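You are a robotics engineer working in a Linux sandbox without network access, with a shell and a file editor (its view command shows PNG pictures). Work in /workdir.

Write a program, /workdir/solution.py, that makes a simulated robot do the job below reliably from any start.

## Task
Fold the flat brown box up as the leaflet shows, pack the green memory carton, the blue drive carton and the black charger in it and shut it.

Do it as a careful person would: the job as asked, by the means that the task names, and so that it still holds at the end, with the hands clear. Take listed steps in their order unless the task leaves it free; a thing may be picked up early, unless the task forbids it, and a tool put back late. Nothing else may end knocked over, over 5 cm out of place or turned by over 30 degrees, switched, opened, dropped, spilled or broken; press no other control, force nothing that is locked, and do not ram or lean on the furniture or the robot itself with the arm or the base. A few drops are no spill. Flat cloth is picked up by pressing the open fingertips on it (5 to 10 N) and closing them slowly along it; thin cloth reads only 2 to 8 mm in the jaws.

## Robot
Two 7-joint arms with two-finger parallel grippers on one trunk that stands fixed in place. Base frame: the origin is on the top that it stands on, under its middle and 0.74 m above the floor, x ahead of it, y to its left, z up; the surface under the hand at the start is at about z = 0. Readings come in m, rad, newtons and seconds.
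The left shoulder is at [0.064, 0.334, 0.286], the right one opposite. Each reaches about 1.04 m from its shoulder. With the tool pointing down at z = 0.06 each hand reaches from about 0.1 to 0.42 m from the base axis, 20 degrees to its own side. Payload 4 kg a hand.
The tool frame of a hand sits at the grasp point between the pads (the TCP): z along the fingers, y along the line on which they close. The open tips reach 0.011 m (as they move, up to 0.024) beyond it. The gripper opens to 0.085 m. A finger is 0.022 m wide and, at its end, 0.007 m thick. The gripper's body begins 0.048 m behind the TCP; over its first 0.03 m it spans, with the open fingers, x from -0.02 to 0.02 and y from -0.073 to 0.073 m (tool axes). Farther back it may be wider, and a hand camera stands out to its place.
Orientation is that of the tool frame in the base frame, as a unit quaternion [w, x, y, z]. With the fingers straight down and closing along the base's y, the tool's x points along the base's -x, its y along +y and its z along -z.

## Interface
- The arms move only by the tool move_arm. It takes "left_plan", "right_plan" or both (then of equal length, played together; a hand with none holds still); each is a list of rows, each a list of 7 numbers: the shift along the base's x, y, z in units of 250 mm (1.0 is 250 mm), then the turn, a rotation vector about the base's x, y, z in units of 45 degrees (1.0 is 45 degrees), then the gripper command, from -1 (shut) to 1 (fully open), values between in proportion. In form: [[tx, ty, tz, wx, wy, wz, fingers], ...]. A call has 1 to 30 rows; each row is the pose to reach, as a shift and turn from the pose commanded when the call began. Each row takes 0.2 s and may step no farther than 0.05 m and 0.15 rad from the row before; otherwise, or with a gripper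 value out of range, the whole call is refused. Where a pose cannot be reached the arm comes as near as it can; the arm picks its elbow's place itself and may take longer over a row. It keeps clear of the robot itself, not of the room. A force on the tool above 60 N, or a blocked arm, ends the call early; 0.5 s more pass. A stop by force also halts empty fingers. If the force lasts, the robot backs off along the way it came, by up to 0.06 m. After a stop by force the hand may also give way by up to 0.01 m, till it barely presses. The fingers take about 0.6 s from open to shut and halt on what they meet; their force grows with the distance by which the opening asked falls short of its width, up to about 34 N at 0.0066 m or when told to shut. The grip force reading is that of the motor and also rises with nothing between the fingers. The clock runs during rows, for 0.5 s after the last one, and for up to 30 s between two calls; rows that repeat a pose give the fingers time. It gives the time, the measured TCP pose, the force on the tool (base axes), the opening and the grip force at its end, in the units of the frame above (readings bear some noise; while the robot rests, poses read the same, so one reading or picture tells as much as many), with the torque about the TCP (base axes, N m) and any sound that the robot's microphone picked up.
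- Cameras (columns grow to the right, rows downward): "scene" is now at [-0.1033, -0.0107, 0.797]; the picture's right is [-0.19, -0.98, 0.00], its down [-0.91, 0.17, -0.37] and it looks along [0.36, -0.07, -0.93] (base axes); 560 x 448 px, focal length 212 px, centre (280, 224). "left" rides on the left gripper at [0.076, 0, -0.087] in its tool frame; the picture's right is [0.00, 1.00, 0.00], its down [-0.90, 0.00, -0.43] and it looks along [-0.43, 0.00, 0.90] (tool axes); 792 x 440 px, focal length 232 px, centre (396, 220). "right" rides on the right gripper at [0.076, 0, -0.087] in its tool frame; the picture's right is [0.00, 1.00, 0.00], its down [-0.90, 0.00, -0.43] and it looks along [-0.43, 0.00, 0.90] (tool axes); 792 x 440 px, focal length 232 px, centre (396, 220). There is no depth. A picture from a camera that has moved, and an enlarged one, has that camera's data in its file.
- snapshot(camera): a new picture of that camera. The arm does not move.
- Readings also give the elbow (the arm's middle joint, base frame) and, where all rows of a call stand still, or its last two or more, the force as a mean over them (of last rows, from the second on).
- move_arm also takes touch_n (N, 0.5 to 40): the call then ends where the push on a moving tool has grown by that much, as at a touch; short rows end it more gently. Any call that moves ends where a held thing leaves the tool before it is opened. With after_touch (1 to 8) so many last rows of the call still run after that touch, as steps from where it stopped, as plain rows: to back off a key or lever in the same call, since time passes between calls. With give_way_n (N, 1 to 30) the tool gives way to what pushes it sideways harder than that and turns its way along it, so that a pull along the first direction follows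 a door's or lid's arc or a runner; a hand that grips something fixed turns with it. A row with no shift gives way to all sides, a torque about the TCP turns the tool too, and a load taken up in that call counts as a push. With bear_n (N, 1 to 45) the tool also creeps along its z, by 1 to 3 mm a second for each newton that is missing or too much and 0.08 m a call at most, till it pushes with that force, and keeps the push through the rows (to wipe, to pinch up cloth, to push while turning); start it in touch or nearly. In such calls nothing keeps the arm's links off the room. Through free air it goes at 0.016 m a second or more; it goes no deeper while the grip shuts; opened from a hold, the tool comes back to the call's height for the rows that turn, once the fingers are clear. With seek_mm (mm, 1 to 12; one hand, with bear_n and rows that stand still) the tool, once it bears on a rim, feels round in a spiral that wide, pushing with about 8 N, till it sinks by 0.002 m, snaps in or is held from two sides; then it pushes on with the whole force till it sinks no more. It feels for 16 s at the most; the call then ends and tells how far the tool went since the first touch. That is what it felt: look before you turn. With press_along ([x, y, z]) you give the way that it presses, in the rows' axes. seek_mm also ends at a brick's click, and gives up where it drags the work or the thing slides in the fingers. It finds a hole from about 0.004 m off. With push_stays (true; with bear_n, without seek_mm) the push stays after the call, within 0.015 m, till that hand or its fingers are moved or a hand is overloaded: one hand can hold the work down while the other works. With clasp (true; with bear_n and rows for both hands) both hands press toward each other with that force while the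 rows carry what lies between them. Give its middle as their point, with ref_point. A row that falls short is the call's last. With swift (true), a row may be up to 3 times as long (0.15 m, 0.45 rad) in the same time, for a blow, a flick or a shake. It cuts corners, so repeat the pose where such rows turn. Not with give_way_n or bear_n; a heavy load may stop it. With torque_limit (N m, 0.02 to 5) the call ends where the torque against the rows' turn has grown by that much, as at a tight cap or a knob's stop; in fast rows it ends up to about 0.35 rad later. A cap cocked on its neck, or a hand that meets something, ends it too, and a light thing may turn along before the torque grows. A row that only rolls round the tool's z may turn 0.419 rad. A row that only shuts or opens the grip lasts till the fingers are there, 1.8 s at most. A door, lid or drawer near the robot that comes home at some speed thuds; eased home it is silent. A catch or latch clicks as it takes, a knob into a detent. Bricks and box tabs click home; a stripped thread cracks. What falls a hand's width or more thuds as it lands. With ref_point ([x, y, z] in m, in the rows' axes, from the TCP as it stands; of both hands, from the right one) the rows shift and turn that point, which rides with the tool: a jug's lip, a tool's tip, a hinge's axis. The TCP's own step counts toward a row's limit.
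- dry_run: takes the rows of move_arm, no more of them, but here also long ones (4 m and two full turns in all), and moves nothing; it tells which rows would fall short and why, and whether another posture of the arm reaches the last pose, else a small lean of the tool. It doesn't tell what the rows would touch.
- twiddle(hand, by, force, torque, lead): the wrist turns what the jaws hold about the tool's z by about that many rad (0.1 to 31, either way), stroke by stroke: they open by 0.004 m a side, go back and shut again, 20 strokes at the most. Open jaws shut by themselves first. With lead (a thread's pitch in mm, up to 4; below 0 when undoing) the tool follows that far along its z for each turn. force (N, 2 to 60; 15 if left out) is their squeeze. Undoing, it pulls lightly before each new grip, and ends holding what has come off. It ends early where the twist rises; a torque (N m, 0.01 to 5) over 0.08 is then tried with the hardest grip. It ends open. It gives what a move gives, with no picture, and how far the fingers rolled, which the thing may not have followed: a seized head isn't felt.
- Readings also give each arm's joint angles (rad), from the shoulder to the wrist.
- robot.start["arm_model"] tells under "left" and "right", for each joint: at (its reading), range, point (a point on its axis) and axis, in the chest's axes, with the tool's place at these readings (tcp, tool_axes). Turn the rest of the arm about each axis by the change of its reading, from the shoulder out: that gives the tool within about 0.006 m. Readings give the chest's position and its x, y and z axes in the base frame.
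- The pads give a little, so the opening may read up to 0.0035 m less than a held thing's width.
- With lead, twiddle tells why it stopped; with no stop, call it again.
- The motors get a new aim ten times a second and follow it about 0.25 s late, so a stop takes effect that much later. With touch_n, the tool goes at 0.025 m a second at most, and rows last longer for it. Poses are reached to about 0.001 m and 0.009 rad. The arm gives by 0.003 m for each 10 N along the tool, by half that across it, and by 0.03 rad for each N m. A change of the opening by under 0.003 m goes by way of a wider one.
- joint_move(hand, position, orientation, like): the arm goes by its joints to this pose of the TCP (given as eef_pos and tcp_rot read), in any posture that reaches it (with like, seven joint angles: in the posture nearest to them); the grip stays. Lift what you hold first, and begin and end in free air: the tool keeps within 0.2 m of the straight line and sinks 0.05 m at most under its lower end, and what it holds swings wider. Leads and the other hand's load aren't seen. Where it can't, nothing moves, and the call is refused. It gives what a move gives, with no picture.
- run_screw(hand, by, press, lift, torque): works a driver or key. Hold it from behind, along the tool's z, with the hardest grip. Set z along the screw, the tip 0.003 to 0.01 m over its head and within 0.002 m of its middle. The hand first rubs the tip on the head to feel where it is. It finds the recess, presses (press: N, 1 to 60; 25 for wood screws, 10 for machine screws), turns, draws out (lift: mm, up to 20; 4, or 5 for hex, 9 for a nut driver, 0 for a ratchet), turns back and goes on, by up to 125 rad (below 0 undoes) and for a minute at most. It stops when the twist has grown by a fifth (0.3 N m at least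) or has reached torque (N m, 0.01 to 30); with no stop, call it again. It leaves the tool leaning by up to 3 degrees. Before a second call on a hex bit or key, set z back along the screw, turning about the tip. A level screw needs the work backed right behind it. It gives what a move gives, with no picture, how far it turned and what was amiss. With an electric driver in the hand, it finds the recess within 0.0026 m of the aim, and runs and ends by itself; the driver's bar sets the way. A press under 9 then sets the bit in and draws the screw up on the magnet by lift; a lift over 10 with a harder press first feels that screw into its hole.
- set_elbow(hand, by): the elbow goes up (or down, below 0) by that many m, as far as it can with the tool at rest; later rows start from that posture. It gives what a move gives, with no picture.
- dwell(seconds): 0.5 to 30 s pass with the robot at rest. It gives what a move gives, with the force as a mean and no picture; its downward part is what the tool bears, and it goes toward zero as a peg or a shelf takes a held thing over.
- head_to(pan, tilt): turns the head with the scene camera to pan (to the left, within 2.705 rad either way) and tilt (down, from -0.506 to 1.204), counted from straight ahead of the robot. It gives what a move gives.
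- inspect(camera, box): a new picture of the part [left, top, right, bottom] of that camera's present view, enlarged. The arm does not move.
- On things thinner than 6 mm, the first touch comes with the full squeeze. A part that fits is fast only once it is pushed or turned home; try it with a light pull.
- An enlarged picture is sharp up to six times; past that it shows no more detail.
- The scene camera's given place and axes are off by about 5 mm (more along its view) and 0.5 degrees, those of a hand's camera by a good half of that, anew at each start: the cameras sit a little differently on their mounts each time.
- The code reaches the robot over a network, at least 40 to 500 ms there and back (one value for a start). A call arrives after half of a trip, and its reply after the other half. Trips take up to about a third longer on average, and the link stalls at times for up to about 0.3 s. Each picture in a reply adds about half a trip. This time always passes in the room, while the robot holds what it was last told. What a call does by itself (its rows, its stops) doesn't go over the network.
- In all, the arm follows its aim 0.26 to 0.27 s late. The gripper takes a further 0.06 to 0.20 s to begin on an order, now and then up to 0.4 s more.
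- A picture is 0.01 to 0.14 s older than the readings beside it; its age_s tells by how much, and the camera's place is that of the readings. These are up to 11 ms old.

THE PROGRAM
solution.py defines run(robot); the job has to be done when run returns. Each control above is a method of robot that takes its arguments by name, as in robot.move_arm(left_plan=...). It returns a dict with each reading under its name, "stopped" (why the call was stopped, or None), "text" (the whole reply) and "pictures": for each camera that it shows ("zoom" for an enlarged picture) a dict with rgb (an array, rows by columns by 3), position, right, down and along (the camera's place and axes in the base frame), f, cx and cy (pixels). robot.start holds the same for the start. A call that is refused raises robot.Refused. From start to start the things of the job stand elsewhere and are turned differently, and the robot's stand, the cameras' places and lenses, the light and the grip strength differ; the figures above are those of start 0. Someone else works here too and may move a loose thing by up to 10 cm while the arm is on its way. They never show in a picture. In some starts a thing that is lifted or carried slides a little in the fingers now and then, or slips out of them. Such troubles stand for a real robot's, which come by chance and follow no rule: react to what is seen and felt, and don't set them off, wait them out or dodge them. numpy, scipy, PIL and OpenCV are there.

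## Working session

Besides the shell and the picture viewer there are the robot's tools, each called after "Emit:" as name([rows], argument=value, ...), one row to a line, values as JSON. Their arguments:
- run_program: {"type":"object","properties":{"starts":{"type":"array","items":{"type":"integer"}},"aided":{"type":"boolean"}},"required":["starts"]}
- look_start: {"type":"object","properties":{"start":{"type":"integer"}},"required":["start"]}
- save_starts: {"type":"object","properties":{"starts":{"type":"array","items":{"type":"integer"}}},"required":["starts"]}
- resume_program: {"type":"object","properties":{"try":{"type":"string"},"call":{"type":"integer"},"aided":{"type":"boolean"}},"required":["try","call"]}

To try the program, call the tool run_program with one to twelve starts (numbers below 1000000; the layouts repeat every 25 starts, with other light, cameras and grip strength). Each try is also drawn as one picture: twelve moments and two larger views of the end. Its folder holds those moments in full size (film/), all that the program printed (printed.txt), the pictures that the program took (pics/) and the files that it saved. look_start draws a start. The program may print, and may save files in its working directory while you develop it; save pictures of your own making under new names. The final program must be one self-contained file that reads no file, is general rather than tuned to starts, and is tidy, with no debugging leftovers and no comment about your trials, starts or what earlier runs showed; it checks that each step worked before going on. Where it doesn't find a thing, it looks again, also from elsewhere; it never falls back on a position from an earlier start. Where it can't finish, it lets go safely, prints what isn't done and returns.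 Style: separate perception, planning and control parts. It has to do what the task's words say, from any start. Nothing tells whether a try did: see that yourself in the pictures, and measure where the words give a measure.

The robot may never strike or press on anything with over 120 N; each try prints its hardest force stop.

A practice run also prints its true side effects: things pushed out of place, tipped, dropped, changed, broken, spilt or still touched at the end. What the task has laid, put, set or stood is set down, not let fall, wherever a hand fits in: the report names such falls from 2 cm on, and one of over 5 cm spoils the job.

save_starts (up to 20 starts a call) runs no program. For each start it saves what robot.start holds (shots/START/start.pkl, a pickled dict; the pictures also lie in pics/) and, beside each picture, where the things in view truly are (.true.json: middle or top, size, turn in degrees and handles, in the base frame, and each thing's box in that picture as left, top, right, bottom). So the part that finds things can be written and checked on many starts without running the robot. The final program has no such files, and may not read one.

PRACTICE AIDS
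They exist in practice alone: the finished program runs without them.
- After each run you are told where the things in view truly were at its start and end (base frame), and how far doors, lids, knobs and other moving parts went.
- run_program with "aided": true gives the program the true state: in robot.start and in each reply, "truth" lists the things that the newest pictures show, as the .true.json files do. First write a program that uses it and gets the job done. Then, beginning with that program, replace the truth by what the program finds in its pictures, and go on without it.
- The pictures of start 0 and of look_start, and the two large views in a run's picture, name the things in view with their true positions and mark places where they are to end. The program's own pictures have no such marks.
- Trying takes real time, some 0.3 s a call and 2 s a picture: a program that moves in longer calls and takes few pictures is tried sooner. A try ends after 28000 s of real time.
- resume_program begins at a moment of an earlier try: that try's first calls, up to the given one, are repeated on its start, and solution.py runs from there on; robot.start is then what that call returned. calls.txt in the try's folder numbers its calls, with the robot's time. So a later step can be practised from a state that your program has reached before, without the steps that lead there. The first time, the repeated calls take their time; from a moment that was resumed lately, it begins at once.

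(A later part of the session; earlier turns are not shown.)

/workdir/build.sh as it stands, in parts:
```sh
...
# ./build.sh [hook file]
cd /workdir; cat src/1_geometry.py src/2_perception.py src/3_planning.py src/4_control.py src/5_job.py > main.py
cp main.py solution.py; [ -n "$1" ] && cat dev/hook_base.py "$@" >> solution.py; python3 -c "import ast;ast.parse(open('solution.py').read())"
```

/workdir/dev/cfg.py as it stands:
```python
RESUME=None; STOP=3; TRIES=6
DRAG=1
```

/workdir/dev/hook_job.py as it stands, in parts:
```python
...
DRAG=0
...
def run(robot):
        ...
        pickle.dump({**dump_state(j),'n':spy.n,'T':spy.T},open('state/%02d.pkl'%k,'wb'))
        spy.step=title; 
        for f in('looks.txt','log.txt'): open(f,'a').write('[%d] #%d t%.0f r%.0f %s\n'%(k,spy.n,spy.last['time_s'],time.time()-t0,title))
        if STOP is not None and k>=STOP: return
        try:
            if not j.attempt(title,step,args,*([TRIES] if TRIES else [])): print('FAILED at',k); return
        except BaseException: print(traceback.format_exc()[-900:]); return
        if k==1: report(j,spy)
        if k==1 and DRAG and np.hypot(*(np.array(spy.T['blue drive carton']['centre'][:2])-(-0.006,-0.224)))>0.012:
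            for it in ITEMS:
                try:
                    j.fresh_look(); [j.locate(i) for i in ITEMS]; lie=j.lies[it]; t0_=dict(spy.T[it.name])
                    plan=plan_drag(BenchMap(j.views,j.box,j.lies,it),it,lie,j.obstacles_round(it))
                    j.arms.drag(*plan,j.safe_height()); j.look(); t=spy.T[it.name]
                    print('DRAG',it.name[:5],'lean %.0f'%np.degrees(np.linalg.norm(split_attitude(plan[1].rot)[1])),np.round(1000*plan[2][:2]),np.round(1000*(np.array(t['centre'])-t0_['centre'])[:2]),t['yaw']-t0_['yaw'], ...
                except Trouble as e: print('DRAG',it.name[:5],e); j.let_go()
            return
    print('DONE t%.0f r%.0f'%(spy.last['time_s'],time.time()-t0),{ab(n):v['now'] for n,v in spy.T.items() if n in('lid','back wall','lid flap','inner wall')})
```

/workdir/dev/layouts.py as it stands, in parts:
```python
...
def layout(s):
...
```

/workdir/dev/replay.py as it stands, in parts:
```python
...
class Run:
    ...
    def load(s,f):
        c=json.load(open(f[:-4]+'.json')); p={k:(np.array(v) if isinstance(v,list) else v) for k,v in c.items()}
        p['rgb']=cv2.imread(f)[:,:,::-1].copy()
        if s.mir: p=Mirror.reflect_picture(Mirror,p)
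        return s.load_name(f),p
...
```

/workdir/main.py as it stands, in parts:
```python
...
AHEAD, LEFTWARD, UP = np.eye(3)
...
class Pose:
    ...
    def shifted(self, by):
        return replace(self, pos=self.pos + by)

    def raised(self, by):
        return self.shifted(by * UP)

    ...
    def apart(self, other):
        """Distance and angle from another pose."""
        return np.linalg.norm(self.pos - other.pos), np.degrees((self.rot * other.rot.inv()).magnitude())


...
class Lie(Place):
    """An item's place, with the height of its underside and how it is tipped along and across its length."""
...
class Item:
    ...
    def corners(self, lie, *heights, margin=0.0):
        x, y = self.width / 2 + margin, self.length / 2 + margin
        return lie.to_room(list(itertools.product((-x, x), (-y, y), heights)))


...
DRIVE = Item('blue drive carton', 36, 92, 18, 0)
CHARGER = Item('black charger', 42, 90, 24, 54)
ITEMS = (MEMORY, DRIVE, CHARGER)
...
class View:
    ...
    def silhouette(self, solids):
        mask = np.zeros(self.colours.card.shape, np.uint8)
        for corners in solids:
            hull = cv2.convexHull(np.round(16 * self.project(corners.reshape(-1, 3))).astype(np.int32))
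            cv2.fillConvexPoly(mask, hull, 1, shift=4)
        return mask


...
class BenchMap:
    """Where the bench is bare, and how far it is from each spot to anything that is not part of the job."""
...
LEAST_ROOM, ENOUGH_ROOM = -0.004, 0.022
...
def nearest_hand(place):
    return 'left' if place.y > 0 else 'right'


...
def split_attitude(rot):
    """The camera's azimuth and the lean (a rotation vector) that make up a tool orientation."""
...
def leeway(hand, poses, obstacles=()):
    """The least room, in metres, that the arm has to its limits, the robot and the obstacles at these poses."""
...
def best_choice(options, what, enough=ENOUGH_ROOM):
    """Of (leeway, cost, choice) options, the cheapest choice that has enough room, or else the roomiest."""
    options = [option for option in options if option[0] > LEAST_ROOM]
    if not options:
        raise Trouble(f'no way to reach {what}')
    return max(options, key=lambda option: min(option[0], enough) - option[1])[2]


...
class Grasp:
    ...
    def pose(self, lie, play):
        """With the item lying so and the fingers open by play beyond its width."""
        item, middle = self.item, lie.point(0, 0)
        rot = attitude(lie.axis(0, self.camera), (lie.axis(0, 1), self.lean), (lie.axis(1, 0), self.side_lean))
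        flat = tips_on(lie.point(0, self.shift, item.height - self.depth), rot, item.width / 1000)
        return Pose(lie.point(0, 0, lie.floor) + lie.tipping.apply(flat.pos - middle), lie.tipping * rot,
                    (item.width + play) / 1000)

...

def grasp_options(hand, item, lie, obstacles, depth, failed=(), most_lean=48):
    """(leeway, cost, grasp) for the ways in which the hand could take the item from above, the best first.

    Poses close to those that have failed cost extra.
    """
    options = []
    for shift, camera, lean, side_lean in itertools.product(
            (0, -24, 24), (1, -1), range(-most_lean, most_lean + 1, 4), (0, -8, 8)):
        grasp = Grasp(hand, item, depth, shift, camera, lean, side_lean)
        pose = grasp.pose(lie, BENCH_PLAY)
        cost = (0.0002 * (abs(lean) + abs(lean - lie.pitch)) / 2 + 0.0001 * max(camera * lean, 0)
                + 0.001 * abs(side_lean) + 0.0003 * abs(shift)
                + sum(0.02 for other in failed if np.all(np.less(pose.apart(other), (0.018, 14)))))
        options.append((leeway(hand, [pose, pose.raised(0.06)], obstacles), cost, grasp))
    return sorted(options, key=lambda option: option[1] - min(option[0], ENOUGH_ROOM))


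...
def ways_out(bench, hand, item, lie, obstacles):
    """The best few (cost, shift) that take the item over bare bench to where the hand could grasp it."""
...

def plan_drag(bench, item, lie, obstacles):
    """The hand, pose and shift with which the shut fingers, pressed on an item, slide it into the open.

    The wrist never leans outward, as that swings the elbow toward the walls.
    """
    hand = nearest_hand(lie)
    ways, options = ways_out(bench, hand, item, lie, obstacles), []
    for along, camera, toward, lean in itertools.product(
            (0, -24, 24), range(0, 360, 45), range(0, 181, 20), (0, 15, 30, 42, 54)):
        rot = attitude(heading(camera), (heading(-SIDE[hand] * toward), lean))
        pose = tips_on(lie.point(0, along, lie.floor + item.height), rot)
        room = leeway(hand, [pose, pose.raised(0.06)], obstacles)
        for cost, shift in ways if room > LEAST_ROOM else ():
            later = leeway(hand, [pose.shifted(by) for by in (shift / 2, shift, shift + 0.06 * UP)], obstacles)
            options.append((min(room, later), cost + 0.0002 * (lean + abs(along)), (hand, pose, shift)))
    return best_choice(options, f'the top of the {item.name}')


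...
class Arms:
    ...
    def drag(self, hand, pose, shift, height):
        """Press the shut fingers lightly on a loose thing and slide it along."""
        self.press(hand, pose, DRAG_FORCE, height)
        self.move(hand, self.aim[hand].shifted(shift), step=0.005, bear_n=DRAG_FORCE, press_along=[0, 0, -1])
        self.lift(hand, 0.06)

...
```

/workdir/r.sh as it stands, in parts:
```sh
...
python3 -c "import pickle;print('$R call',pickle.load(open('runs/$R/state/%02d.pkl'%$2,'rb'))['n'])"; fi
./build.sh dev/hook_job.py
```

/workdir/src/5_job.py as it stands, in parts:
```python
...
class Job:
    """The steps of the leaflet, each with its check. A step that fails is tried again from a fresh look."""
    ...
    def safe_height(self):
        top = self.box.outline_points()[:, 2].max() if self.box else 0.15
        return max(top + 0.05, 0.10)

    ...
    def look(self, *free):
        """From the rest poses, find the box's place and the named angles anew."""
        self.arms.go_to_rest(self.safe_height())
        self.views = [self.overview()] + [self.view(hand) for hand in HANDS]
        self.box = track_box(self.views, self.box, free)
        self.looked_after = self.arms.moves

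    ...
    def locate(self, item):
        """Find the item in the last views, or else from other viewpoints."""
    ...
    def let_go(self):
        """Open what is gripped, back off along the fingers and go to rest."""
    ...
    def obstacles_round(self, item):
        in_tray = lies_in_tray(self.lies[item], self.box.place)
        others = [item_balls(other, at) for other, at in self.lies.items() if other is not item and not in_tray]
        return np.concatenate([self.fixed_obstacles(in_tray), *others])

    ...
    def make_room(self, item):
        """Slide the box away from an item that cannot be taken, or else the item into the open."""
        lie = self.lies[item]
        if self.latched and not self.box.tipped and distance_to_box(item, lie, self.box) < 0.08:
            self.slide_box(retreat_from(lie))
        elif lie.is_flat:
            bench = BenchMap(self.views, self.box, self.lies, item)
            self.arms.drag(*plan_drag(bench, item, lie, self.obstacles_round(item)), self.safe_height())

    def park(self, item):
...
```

Emit:
run_program(starts=[312,104,123], aided=true)

```text
start 312: the program ran to its end; ended at 211 s after 78 calls; force stops 0; side effects: none; picture: runs/072_start312/film.png
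truly, at the start (base frame, m): flat brown box middle [0.213, 0.012, 0.002], turned 103.0 degrees; green memory carton middle [0.285, -0.314, 0.009], turned -96.0 degrees; flat brown box inside top [0.211, 0.012, 0.003], turned 103.0 degrees; blue drive carton middle [-0.006, -0.224, 0.009], turned -120.0 degrees; black charger middle [0.32, 0.247, 0.012], turned 25.0 degrees; flat brown box inner wall middle [0.35, 0.044, 0.002], turned to 0.0 degrees (shut 90.0, open 0.0); flat brown box wall top middle [0.325, 0.038, 0.002], turned to -0.0 degrees (shut 90.0, open 0.0); flat brown box front wall middle [0.3, 0.032, 0.002], turned to -0.0 degrees (shut 90.0, open 0.0); flat brown box right front ear middle [0.275, 0.153, 0.002], turned to -0.0 degrees (shut 90.0, open 0.0); flat brown box left front ear middle [0.33, -0.088, 0.002], turned to -0.0 degrees (shut 90.0, open 0.0); flat brown box right side middle [0.185, 0.133, 0.002], turned to 0.0 degrees (shut 90.0, open 0.0); flat brown box left side middle [0.241, -0.109, 0.002], turned to 0.0 degrees (shut 90.0, open 0.0); flat brown box back wall middle [0.126, -0.008, 0.002], turned to -0.0 degrees (shut 90.0, open 0.0); flat brown box right back ear middle [0.099, 0.113, 0.002], turned to 0.0 degrees (shut 90.0, open 0.0)
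truly, at the end (base frame, m): flat brown box middle [0.213, 0.012, 0.002], turned 103.0 degrees; green memory carton middle [0.304, -0.403, 0.009], turned -99.0 degrees; flat brown box inside top [0.211, 0.012, 0.003], turned 103.0 degrees; blue drive carton middle [0.309, -0.484, 0.009], turned 90.0 degrees; black charger middle [0.354, -0.568, 0.012], turned 90.0 degrees; flat brown box right front ear middle [0.275, 0.154, 0.002], turned to -0.0 degrees (shut 90.0, open 0.0); flat brown box left front ear middle [0.33, -0.088, 0.002], turned to 0.0 degrees (shut 90.0, open 0.0); flat brown box left side middle [0.241, -0.109, 0.002], turned to 0.0 degrees (shut 90.0, open 0.0); flat brown box right side middle [0.185, 0.133, 0.002], turned to 0.0 degrees (shut 90.0, open 0.0); flat brown box inner wall middle [0.35, 0.044, 0.002], turned to -0.0 degrees (shut 90.0, open 0.0); flat brown box wall top middle [0.325, 0.038, 0.002], turned to -0.0 degrees (shut 90.0, open 0.0); flat brown box front wall middle [0.3, 0.032, 0.002], turned to 0.0 degrees (shut 90.0, open 0.0); flat brown box left back ear middle [0.155, -0.129, 0.002], turned to 0.0 degrees (shut 90.0, open 0.0); flat brown box right back ear middle [0.099, 0.113, 0.002], turned to 0.0 degrees (shut 90.0, open 0.0); flat brown box left lid wing middle [0.067, -0.138, 0.002], turned to 0.0 degrees (shut 90.0, open 0.0); flat brown box back wall middle [0.126, -0.008, 0.002], turned to 0.0 degrees (shut 90.0, open 0.0)
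truly, parts that move: flat brown box inner wall turns from 90 (shut) to 0 (open) degrees: 0 at the start, 0 to 0 on the way, -0 at the end; flat brown box wall top turns from 90 (shut) to 0 (open) degrees: -0 at the start, -0 to -0 on the way, -0 at the end; flat brown box front wall turns from 90 (shut) to 0 (open) degrees: -0 at the start, -0 to -0 on the way, 0 at the end; flat brown box right front ear turns from 90 (shut) to 0 (open) degrees: -0 at the start, -0 to -0 on the way, -0 at the end; flat brown box left front ear turns from 90 (shut) to 0 (open) degrees: -0 at the start, -0 to -0 on the way, 0 at the end; flat brown box right side turns from 90 (shut) to 0 (open) degrees: 0 at the start, 0 to 0 on the way, 0 at the end; flat brown box left side turns from 90 (shut) to 0 (open) degrees: 0 at the start, 0 to 0 on the way, 0 at the end; flat brown box back wall turns from 90 (shut) to 0 (open) degrees: -0 at the start, -0 to -0 on the way, 0 at the end
clear the bench: the green memory carton does not lie as it did

start 104: the program ran to its end; ended at 117 s after 53 calls; force stops 0; side effects: none; picture: runs/072_start104/film.png
truly, at the start (base frame, m): flat brown box middle [0.233, -0.025, 0.002], turned 65.0 degrees; green memory carton middle [0.158, -0.255, 0.009], turned 99.0 degrees; flat brown box inside top [0.231, -0.024, 0.003], turned 65.0 degrees; blue drive carton middle [0.012, -0.2, 0.009], turned -10.0 degrees; black charger middle [0.285, 0.199, 0.012], turned 32.0 degrees; flat brown box left front ear middle [0.263, -0.176, 0.002], turned to -0.0 degrees (shut 90.0, open 0.0); flat brown box inner wall middle [0.36, -0.085, 0.002], turned to 0.0 degrees (shut 90.0, open 0.0); flat brown box right front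 ear middle [0.369, 0.048, 0.002], turned to -0.0 degrees (shut 90.0, open 0.0); flat brown box wall top middle [0.337, -0.074, 0.002], turned to -0.0 degrees (shut 90.0, open 0.0); flat brown box front wall middle [0.313, -0.063, 0.002], turned to -0.0 degrees (shut 90.0, open 0.0); flat brown box left side middle [0.18, -0.137, 0.002], turned to 0.0 degrees (shut 90.0, open 0.0); flat brown box right side middle [0.286, 0.087, 0.002], turned to 0.0 degrees (shut 90.0, open 0.0); screw rack middle [0.24, -0.605, 0.007], turned 90.0 degrees
truly, at the end (base frame, m): flat brown box middle [0.233, -0.025, 0.002], turned 65.0 degrees; green memory carton middle [0.229, -0.297, 0.009], turned 98.0 degrees; flat brown box inside top [0.231, -0.024, 0.003], turned 65.0 degrees; blue drive carton middle [0.088, -0.247, 0.009], turned 5.0 degrees; black charger middle [0.335, 0.198, 0.012], turned 32.0 degrees; flat brown box left front ear middle [0.263, -0.176, 0.002], turned to -0.0 degrees (shut 90.0, open 0.0); flat brown box inner wall middle [0.36, -0.085, 0.002], turned to 0.0 degrees (shut 90.0, open 0.0); flat brown box wall top middle [0.337, -0.074, 0.002], turned to -0.0 degrees (shut 90.0, open 0.0); flat brown box right side middle [0.286, 0.087, 0.002], turned to 0.0 degrees (shut 90.0, open 0.0); flat brown box front wall middle [0.313, -0.063, 0.002], turned to -0.0 degrees (shut 90.0, open 0.0); flat brown box right back ear middle [0.206, 0.125, 0.002], turned to 0.0 degrees (shut 90.0, open 0.0); flat brown box left side middle [0.18, -0.137, 0.002], turned to 0.0 degrees (shut 90.0, open 0.0); flat brown box right front ear middle [0.369, 0.048, 0.002], turned to -0.0 degrees (shut 90.0, open 0.0); flat brown box right lid wing middle [0.122, 0.153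, 0.002], turned to 0.0 degrees (shut 90.0, open 0.0); flat brown box left back ear middle [0.1, -0.099, 0.002], turned to 0.0 degrees (shut 90.0, open 0.0); flat brown box back wall middle [0.152, 0.013, 0.002], turned to -0.0 degrees (shut 90.0, open 0.0)
truly, parts that move: flat brown box left front ear turns from 90 (shut) to 0 (open) degrees: -0 at the start, -0 to -0 on the way, -0 at the end; flat brown box inner wall turns from 90 (shut) to 0 (open) degrees: 0 at the start, 0 to 0 on the way, 0 at the end; flat brown box right front ear turns from 90 (shut) to 0 (open) degrees: -0 at the start, -0 to -0 on the way, -0 at the end; flat brown box wall top turns from 90 (shut) to 0 (open) degrees: -0 at the start, -0 to -0 on the way, -0 at the end; flat brown box front wall turns from 90 (shut) to 0 (open) degrees: -0 at the start, -0 to -0 on the way, -0 at the end; flat brown box left side turns from 90 (shut) to 0 (open) degrees: 0 at the start, 0 to 0 on the way, 0 at the end; flat brown box right side turns from 90 (shut) to 0 (open) degrees: 0 at the start, 0 to 0 on the way, 0 at the end; flat brown box right back ear turns from 90 (shut) to 0 (open) degrees: 0 at the start, 0 to 0 on the way, 0 at the end
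DRAG green lean 30 [ 78. -45.] [ 71. -42.] -1.0 0
DRAG blue  lean 42 [ 78. -45.] [ 76. -47.] 15.0 0
DRAG black lean 0 [50.  0.] [50. -1.] 0.0 0

start 123: the program ran to its end; ended at 92 s after 41 calls; force stops 0; side effects: none; picture: runs/072_start123/film.png
truly, at the start (base frame, m): flat brown box middle [0.21, -0.06, 0.002], turned 79.0 degrees; green memory carton middle [0.32, -0.363, 0.009], turned 100.0 degrees; flat brown box inside top [0.209, -0.06, 0.003], turned 79.0 degrees; blue drive carton middle [0.106, -0.227, 0.009], turned -110.0 degrees; black charger middle [0.153, 0.234, 0.012], turned 75.0 degrees; flat brown box right front ear middle [0.325, 0.043, 0.002], turned to -0.0 degrees (shut 90.0, open 0.0); flat brown box inner wall middle [0.348, -0.088, 0.002], turned to 0.0 degrees (shut 90.0, open 0.0); flat brown box wall top middle [0.323, -0.083, 0.002], turned to -0.0 degrees (shut 90.0, open 0.0); flat brown box front wall middle [0.298, -0.078, 0.002], turned to -0.0 degrees (shut 90.0, open 0.0); flat brown box right side middle [0.235, 0.062, 0.002], turned to 0.0 degrees (shut 90.0, open 0.0); flat brown box left front ear middle [0.276, -0.2, 0.002], turned to -0.0 degrees (shut 90.0, open 0.0); flat brown box right back ear middle [0.148, 0.079, 0.002], turned to 0.0 degrees (shut 90.0, open 0.0); flat brown box back wall middle [0.123, -0.042, 0.002], turned to -0.0 degrees (shut 90.0, open 0.0); flat brown box left side middle [0.186, -0.182, 0.002], turned to 0.0 degrees (shut 90.0, open 0.0); screw rack middle [0.24, -0.605, 0.007], turned 90.0 degrees; flat brown box right lid wing middle [0.06, 0.086, 0.002], turned to 0.0 degrees (shut 90.0, open 0.0)
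truly, at the end (base frame, m): flat brown box middle [0.21, -0.06, 0.002], turned 79.0 degrees; green memory carton middle [0.353, -0.362, 0.009], turned 100.0 degrees; flat brown box inside top [0.209, -0.06, 0.003], turned 79.0 degrees; blue drive carton middle [0.15, -0.303, 0.009], turned -108.0 degrees; black charger middle [0.23, 0.189, 0.012], turned 75.0 degrees; flat brown box left front ear middle [0.276, -0.2, 0.002], turned to -0.0 degrees (shut 90.0, open 0.0); flat brown box inner wall middle [0.348, -0.088, 0.002], turned to 0.0 degrees (shut 90.0, open 0.0); flat brown box wall top middle [0.323, -0.083, 0.002], turned to -0.0 degrees (shut 90.0, open 0.0); flat brown box left side middle [0.186, -0.182, 0.002], turned to 0.0 degrees (shut 90.0, open 0.0); flat brown box front wall middle [0.298, -0.078, 0.002], turned to -0.0 degrees (shut 90.0, open 0.0); flat brown box right front ear middle [0.325, 0.043, 0.002], turned to -0.0 degrees (shut 90.0, open 0.0); flat brown box right side middle [0.235, 0.062, 0.002], turned to 0.0 degrees (shut 90.0, open 0.0); flat brown box left back ear middle [0.099, -0.164, 0.002], turned to 0.0 degrees (shut 90.0, open 0.0); flat brown box right back ear middle [0.148, 0.079, 0.002], turned to 0.0 degrees (shut 90.0, open 0.0); flat brown box back wall middle [0.123, -0.042, 0.002], turned to -0.0 degrees (shut 90.0, open 0.0); flat brown box right lid wing middle [0.06, 0.086, 0.002], turned to 0.0 degrees (shut 90.0, open 0.0)
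truly, parts that move: flat brown box right front ear turns from 90 (shut) to 0 (open) degrees: -0 at the start, -0 to -0 on the way, -0 at the end; flat brown box inner wall turns from 90 (shut) to 0 (open) degrees: 0 at the start, 0 to 0 on the way, 0 at the end; flat brown box wall top turns from 90 (shut) to 0 (open) degrees: -0 at the start, -0 to -0 on the way, -0 at the end; flat brown box front wall turns from 90 (shut) to 0 (open) degrees: -0 at the start, -0 to -0 on the way, -0 at the end; flat brown box right side turns from 90 (shut) to 0 (open) degrees: 0 at the start, 0 to 0 on the way, 0 at the end; flat brown box left front ear turns from 90 (shut) to 0 (open) degrees: -0 at the start, -0 to -0 on the way, -0 at the end; flat brown box right back ear turns from 90 (shut) to 0 (open) degrees: 0 at the start, 0 to 0 on the way, 0 at the end; flat brown box back wall turns from 90 (shut) to 0 (open) degrees: -0 at the start, -0 to -0 on the way, -0 at the end
DRAG green lean 0 [50.  0.] [33.  1.] 0.0 0
DRAG blue  lean 42 [ 45. -78.] [ 44. -76.] 2.0 0
DRAG black lean 30 [ 78. -45.] [ 77. -45.] 0.0 0
```

```bash
cd /workdir; cat > dev/mc3.py <<'E'
import sys; sys.path.insert(0,'/workdir/dev')
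from layouts import *
from multiprocessing import Pool
def trial(r):
    s,name,x,y,yaw,_=r
    V,P,b,lies,walls,T,mir=layout(s); it=[i for i in ITEMS if i.name==name][0]; V=V[:3]
    for v in V:
        m=v.silhouette([it.corners(lies[it],0,it.height,margin=4)])>0; v.colours.bench[m&~v.colours.card]=True
    lies[it]=Lie(x,y,yaw); j=Job.__new__(Job); j.views=V; j.box=b; j.walls=walls; j.lies=lies
    o='%d %s %.3f %.3f %.0f: '%(s,name[:5],x,y,yaw%180); bm=BenchMap(V,b,lies,it); ob=j.obstacles_round(it)
    try:
        h,p,sh=plan_drag(bm,it,lies[it],ob); c,l=split_attitude(p.rot)
        return o+'cam %.0f lean %.0f shift %s room %.3f'%(c,np.degrees(np.linalg.norm(l)),np.round(1000*sh[:2]),leeway(h,[p,p.raised(.06),p.shifted(sh)],ob))
    except Trouble as t: return o+'FAIL ways %d'%len(ways_out(bm,nearest_hand(lies[it]),it,lies[it],ob))
if __name__=='__main__':
    R=[r for r in pickle.load(open('/tmp/mc2.pkl','rb')) if r[5]<=LEAST_ROOM]
    with Pool(2) as p:
        for o in p.imap(trial,R): print(o,flush=True)
E
time timeout 560 python3 dev/mc3.py
```

```text
0 blue  0.417 -0.088 4: cam 180 lean 15 shift [-50.   0.] room 0.019
2 blue  -0.052 -0.095 13: cam -45 lean 54 shift [90.  0.] room 0.019
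3 green -0.037 -0.245 43: cam 0 lean 54 shift [90.  0.] room 0.028
3 green -0.048 -0.250 74: cam 0 lean 54 shift [78. 45.] room 0.028
3 blue  0.134 -0.352 165: cam 0 lean 42 shift [90.  0.] room 0.021
4 blue  -0.069 -0.152 163: cam 0 lean 42 shift [ 78. -45.] room 0.012
4 blue  -0.052 -0.212 8: cam 0 lean 42 shift [43. 25.] room 0.023
4 blue  -0.054 -0.179 177: cam 180 lean 54 shift [43. 25.] room 0.027
4 blue  -0.074 -0.238 4: cam 0 lean 54 shift [45. 78.] room 0.007
6 green 0.120 -0.363 143: cam 0 lean 42 shift [ 78. -45.] room 0.020
6 green 0.114 -0.374 140: cam 0 lean 42 shift [ 45. -78.] room 0.017
7 blue  0.002 -0.282 103: cam -90 lean 42 shift [ 0. 90.] room 0.011
12 blue  -0.069 -0.280 57: cam 0 lean 54 shift [45. 78.] room 0.020
12 blue  -0.038 -0.313 43: cam 0 lean 54 shift [45. 78.] room 0.019
12 blue  -0.036 -0.267 68: cam 180 lean 54 shift [43. 25.] room 0.020
12 blue  -0.054 -0.260 50: cam 90 lean 54 shift [25. 43.] room 0.016
12 blue  -0.054 -0.301 80: cam 0 lean 54 shift [45. 78.] room 0.019
12 blue  -0.045 -0.316 76: cam 135 lean 54 shift [45. 78.] room 0.005
12 blue  -0.075 -0.289 71: cam 0 lean 54 shift [45. 78.] room 0.020
13 blue  -0.065 -0.167 151: cam -45 lean 42 shift [ 78. -45.] room 0.026
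13 blue  -0.050 -0.154 10: cam 0 lean 42 shift [ 25. -43.] room 0.023
13 blue  -0.062 -0.179 163: cam 180 lean 54 shift [ 78. -45.] room 0.020
13 blue  -0.083 -0.200 171: cam 0 lean 54 shift [90.  0.] room -0.000
13 blue  -0.061 -0.128 2: cam -45 lean 54 shift [ 45. -78.] room 0.018
13 blue  -0.081 -0.186 172: cam 0 lean 30 shift [50.  0.] room -0.002
13 blue  -0.055 -0.229 10: cam 0 lean 54 shift [43. 25.] room 0.025
13 blue  -0.074 -0.209 162: cam 180 lean 54 shift [90.  0.] room 0.015
13 blue  -0.060 -0.187 7: cam 180 lean 54 shift [50.  0.] room 0.021
13 blue  -0.083 -0.158 174: cam 0 lean 42 shift [ 78. -45.] room -0.001
13 blue  -0.061 -0.155 10: cam -45 lean 54 shift [ 45. -78.] room 0.018
18 green 0.099 -0.275 45: cam 45 lean 42 shift [-78.  45.] room 0.023
21 blue  0.123 -0.322 179: cam 45 lean 42 shift [ 45. -78.] room 0.017
22 black 0.063 0.259 90: cam -90 lean 42 shift [90.  0.] room 0.019
22 black 0.060 0.261 84: cam -90 lean 42 shift [90.  0.] room 0.018
23 blue  0.095 -0.282 69: cam 45 lean 42 shift [90.  0.] room 0.016
23 blue  0.065 -0.274 88: cam 45 lean 42 shift [90.  0.] room 0.010
23 blue  0.023 -0.264 86: cam 90 lean 42 shift [90.  0.] room 0.019
23 blue  0.071 -0.264 75: cam 90 lean 42 shift [90.  0.] room 0.015
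23 blue  0.051 -0.272 88: cam 90 lean 42 shift [90.  0.] room 0.007
23 blue  0.069 -0.273 77: cam 90 lean 42 shift [90.  0.] room 0.011
23 blue  0.041 -0.250 89: cam 0 lean 42 shift [50.  0.] room 0.022
24 black 0.095 0.276 124: cam -90 lean 42 shift [90.  0.] room 0.017
real	1m7.363s
user	2m11.843s
sys	0m0.665s
```

```bash
cd /workdir; python3 - <<'E'
p='src/3_planning.py'; s=open(p).read()
s=s.replace('''def grasp_options(hand, item, lie, obstacles, depth, failed=(), most_lean=48):
    """(leeway, cost, grasp) for the ways in which the hand could take the item from above, the best first.

    Poses close to those that have failed cost extra.
    """
''','''def repeat_cost(pose, failed):
    """What a pose costs for being close to poses that have failed."""
    return sum(0.02 for other in failed if np.all(np.less(pose.apart(other), (0.018, 14))))


def grasp_options(hand, item, lie, obstacles, depth, failed=(), most_lean=48):
    """(leeway, cost, grasp) for the ways in which the hand could take the item from above, the best first."""
''')
s=s.replace('''                + 0.001 * abs(side_lean) + 0.0003 * abs(shift)
                + sum(0.02 for other in failed if np.all(np.less(pose.apart(other), (0.018, 14)))))
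''','''                + 0.001 * abs(side_lean) + 0.0003 * abs(shift) + repeat_cost(pose, failed))
''')
s=s.replace("def plan_drag(bench, item, lie, obstacles):","def plan_drag(bench, item, lie, obstacles, failed=()):")
s=s.replace('''        for cost, shift in ways if room > LEAST_ROOM else ():
            later = leeway(hand, [pose.shifted(by) for by in (shift / 2, shift, shift + 0.06 * UP)], obstacles)
            options.append((min(room, later), cost + 0.0002 * (lean + abs(along)), (hand, pose, shift)))
''','''        if room <= LEAST_ROOM:
            continue
        cost = 0.0003 * (lean + abs(along)) + repeat_cost(pose, failed)
        for way_cost, shift in ways:
            later = leeway(hand, [pose.shifted(by) for by in (shift / 2, shift, shift + 0.06 * UP)], obstacles)
            options.append((min(room, later), cost + way_cost, (hand, pose, shift)))
''')
s=s.replace("return best_choice(options, f'the top of the {item.name}')","return best_choice(options, f'the top of the {item.name}', enough=0.015)")
open(p,'w').write(s)
p='src/5_job.py'; s=open(p).read()
s=s.replace('''            self.arms.drag(*plan_drag(bench, item, lie, self.obstacles_round(item)), self.safe_height())
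''','''            hand, pose, shift = plan_drag(bench, item, lie, self.obstacles_round(item), self.failed_grasps)
            self.failed_grasps.append(pose)
            self.arms.drag(hand, pose, shift, self.safe_height())
''')
open(p,'w').write(s)
p='dev/hook_job.py'; s=open(p).read()
a=s.index("        if k==1 and DRAG"); b=s.index("    print('DONE")
s=s[:a]+"""        if k==1 and DRAG:
            for it,was,to in ((DRIVE,(-0.006,-0.224),(-0.026,-0.308)),(DRIVE,(0.106,-0.227),(0.065,-0.268)),(DRIVE,(0.007,-0.196),(-0.056,-0.18)),(CHARGER,(0.145,0.209),(0.063,0.259)),(DRIVE,(0.186,-0.314),(0.122,-0.33)),(DRIVE,(0.061,-0.209),(0.0,-0.278))):
                if np.hypot(*(np.array(spy.T[it.name]['centre'][:2])-was))>0.004: continue
                [j.locate(i) for i in ITEMS]; keep=ways_out; globals()['ways_out']=lambda *a:[(0,np.append(np.subtract(to,was),0))]
                try:
                    plan=plan_drag(None,it,j.lies[it],j.obstacles_round(it)); j.arms.drag(*plan,j.safe_height()); j.look(); t=spy.T[it.name]; print('STAGED',t['centre'],t['yaw'])
                except Trouble as e: print('STAGE',e); j.let_go()
                globals()['ways_out']=keep
"""+s[b:]
open(p,'w').write(s)
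E
./r.sh - 0 3 6; echo "DRAG=1" >> dev/cfg.py; awk 'length>120' main.py
```

```text
(no output)
```

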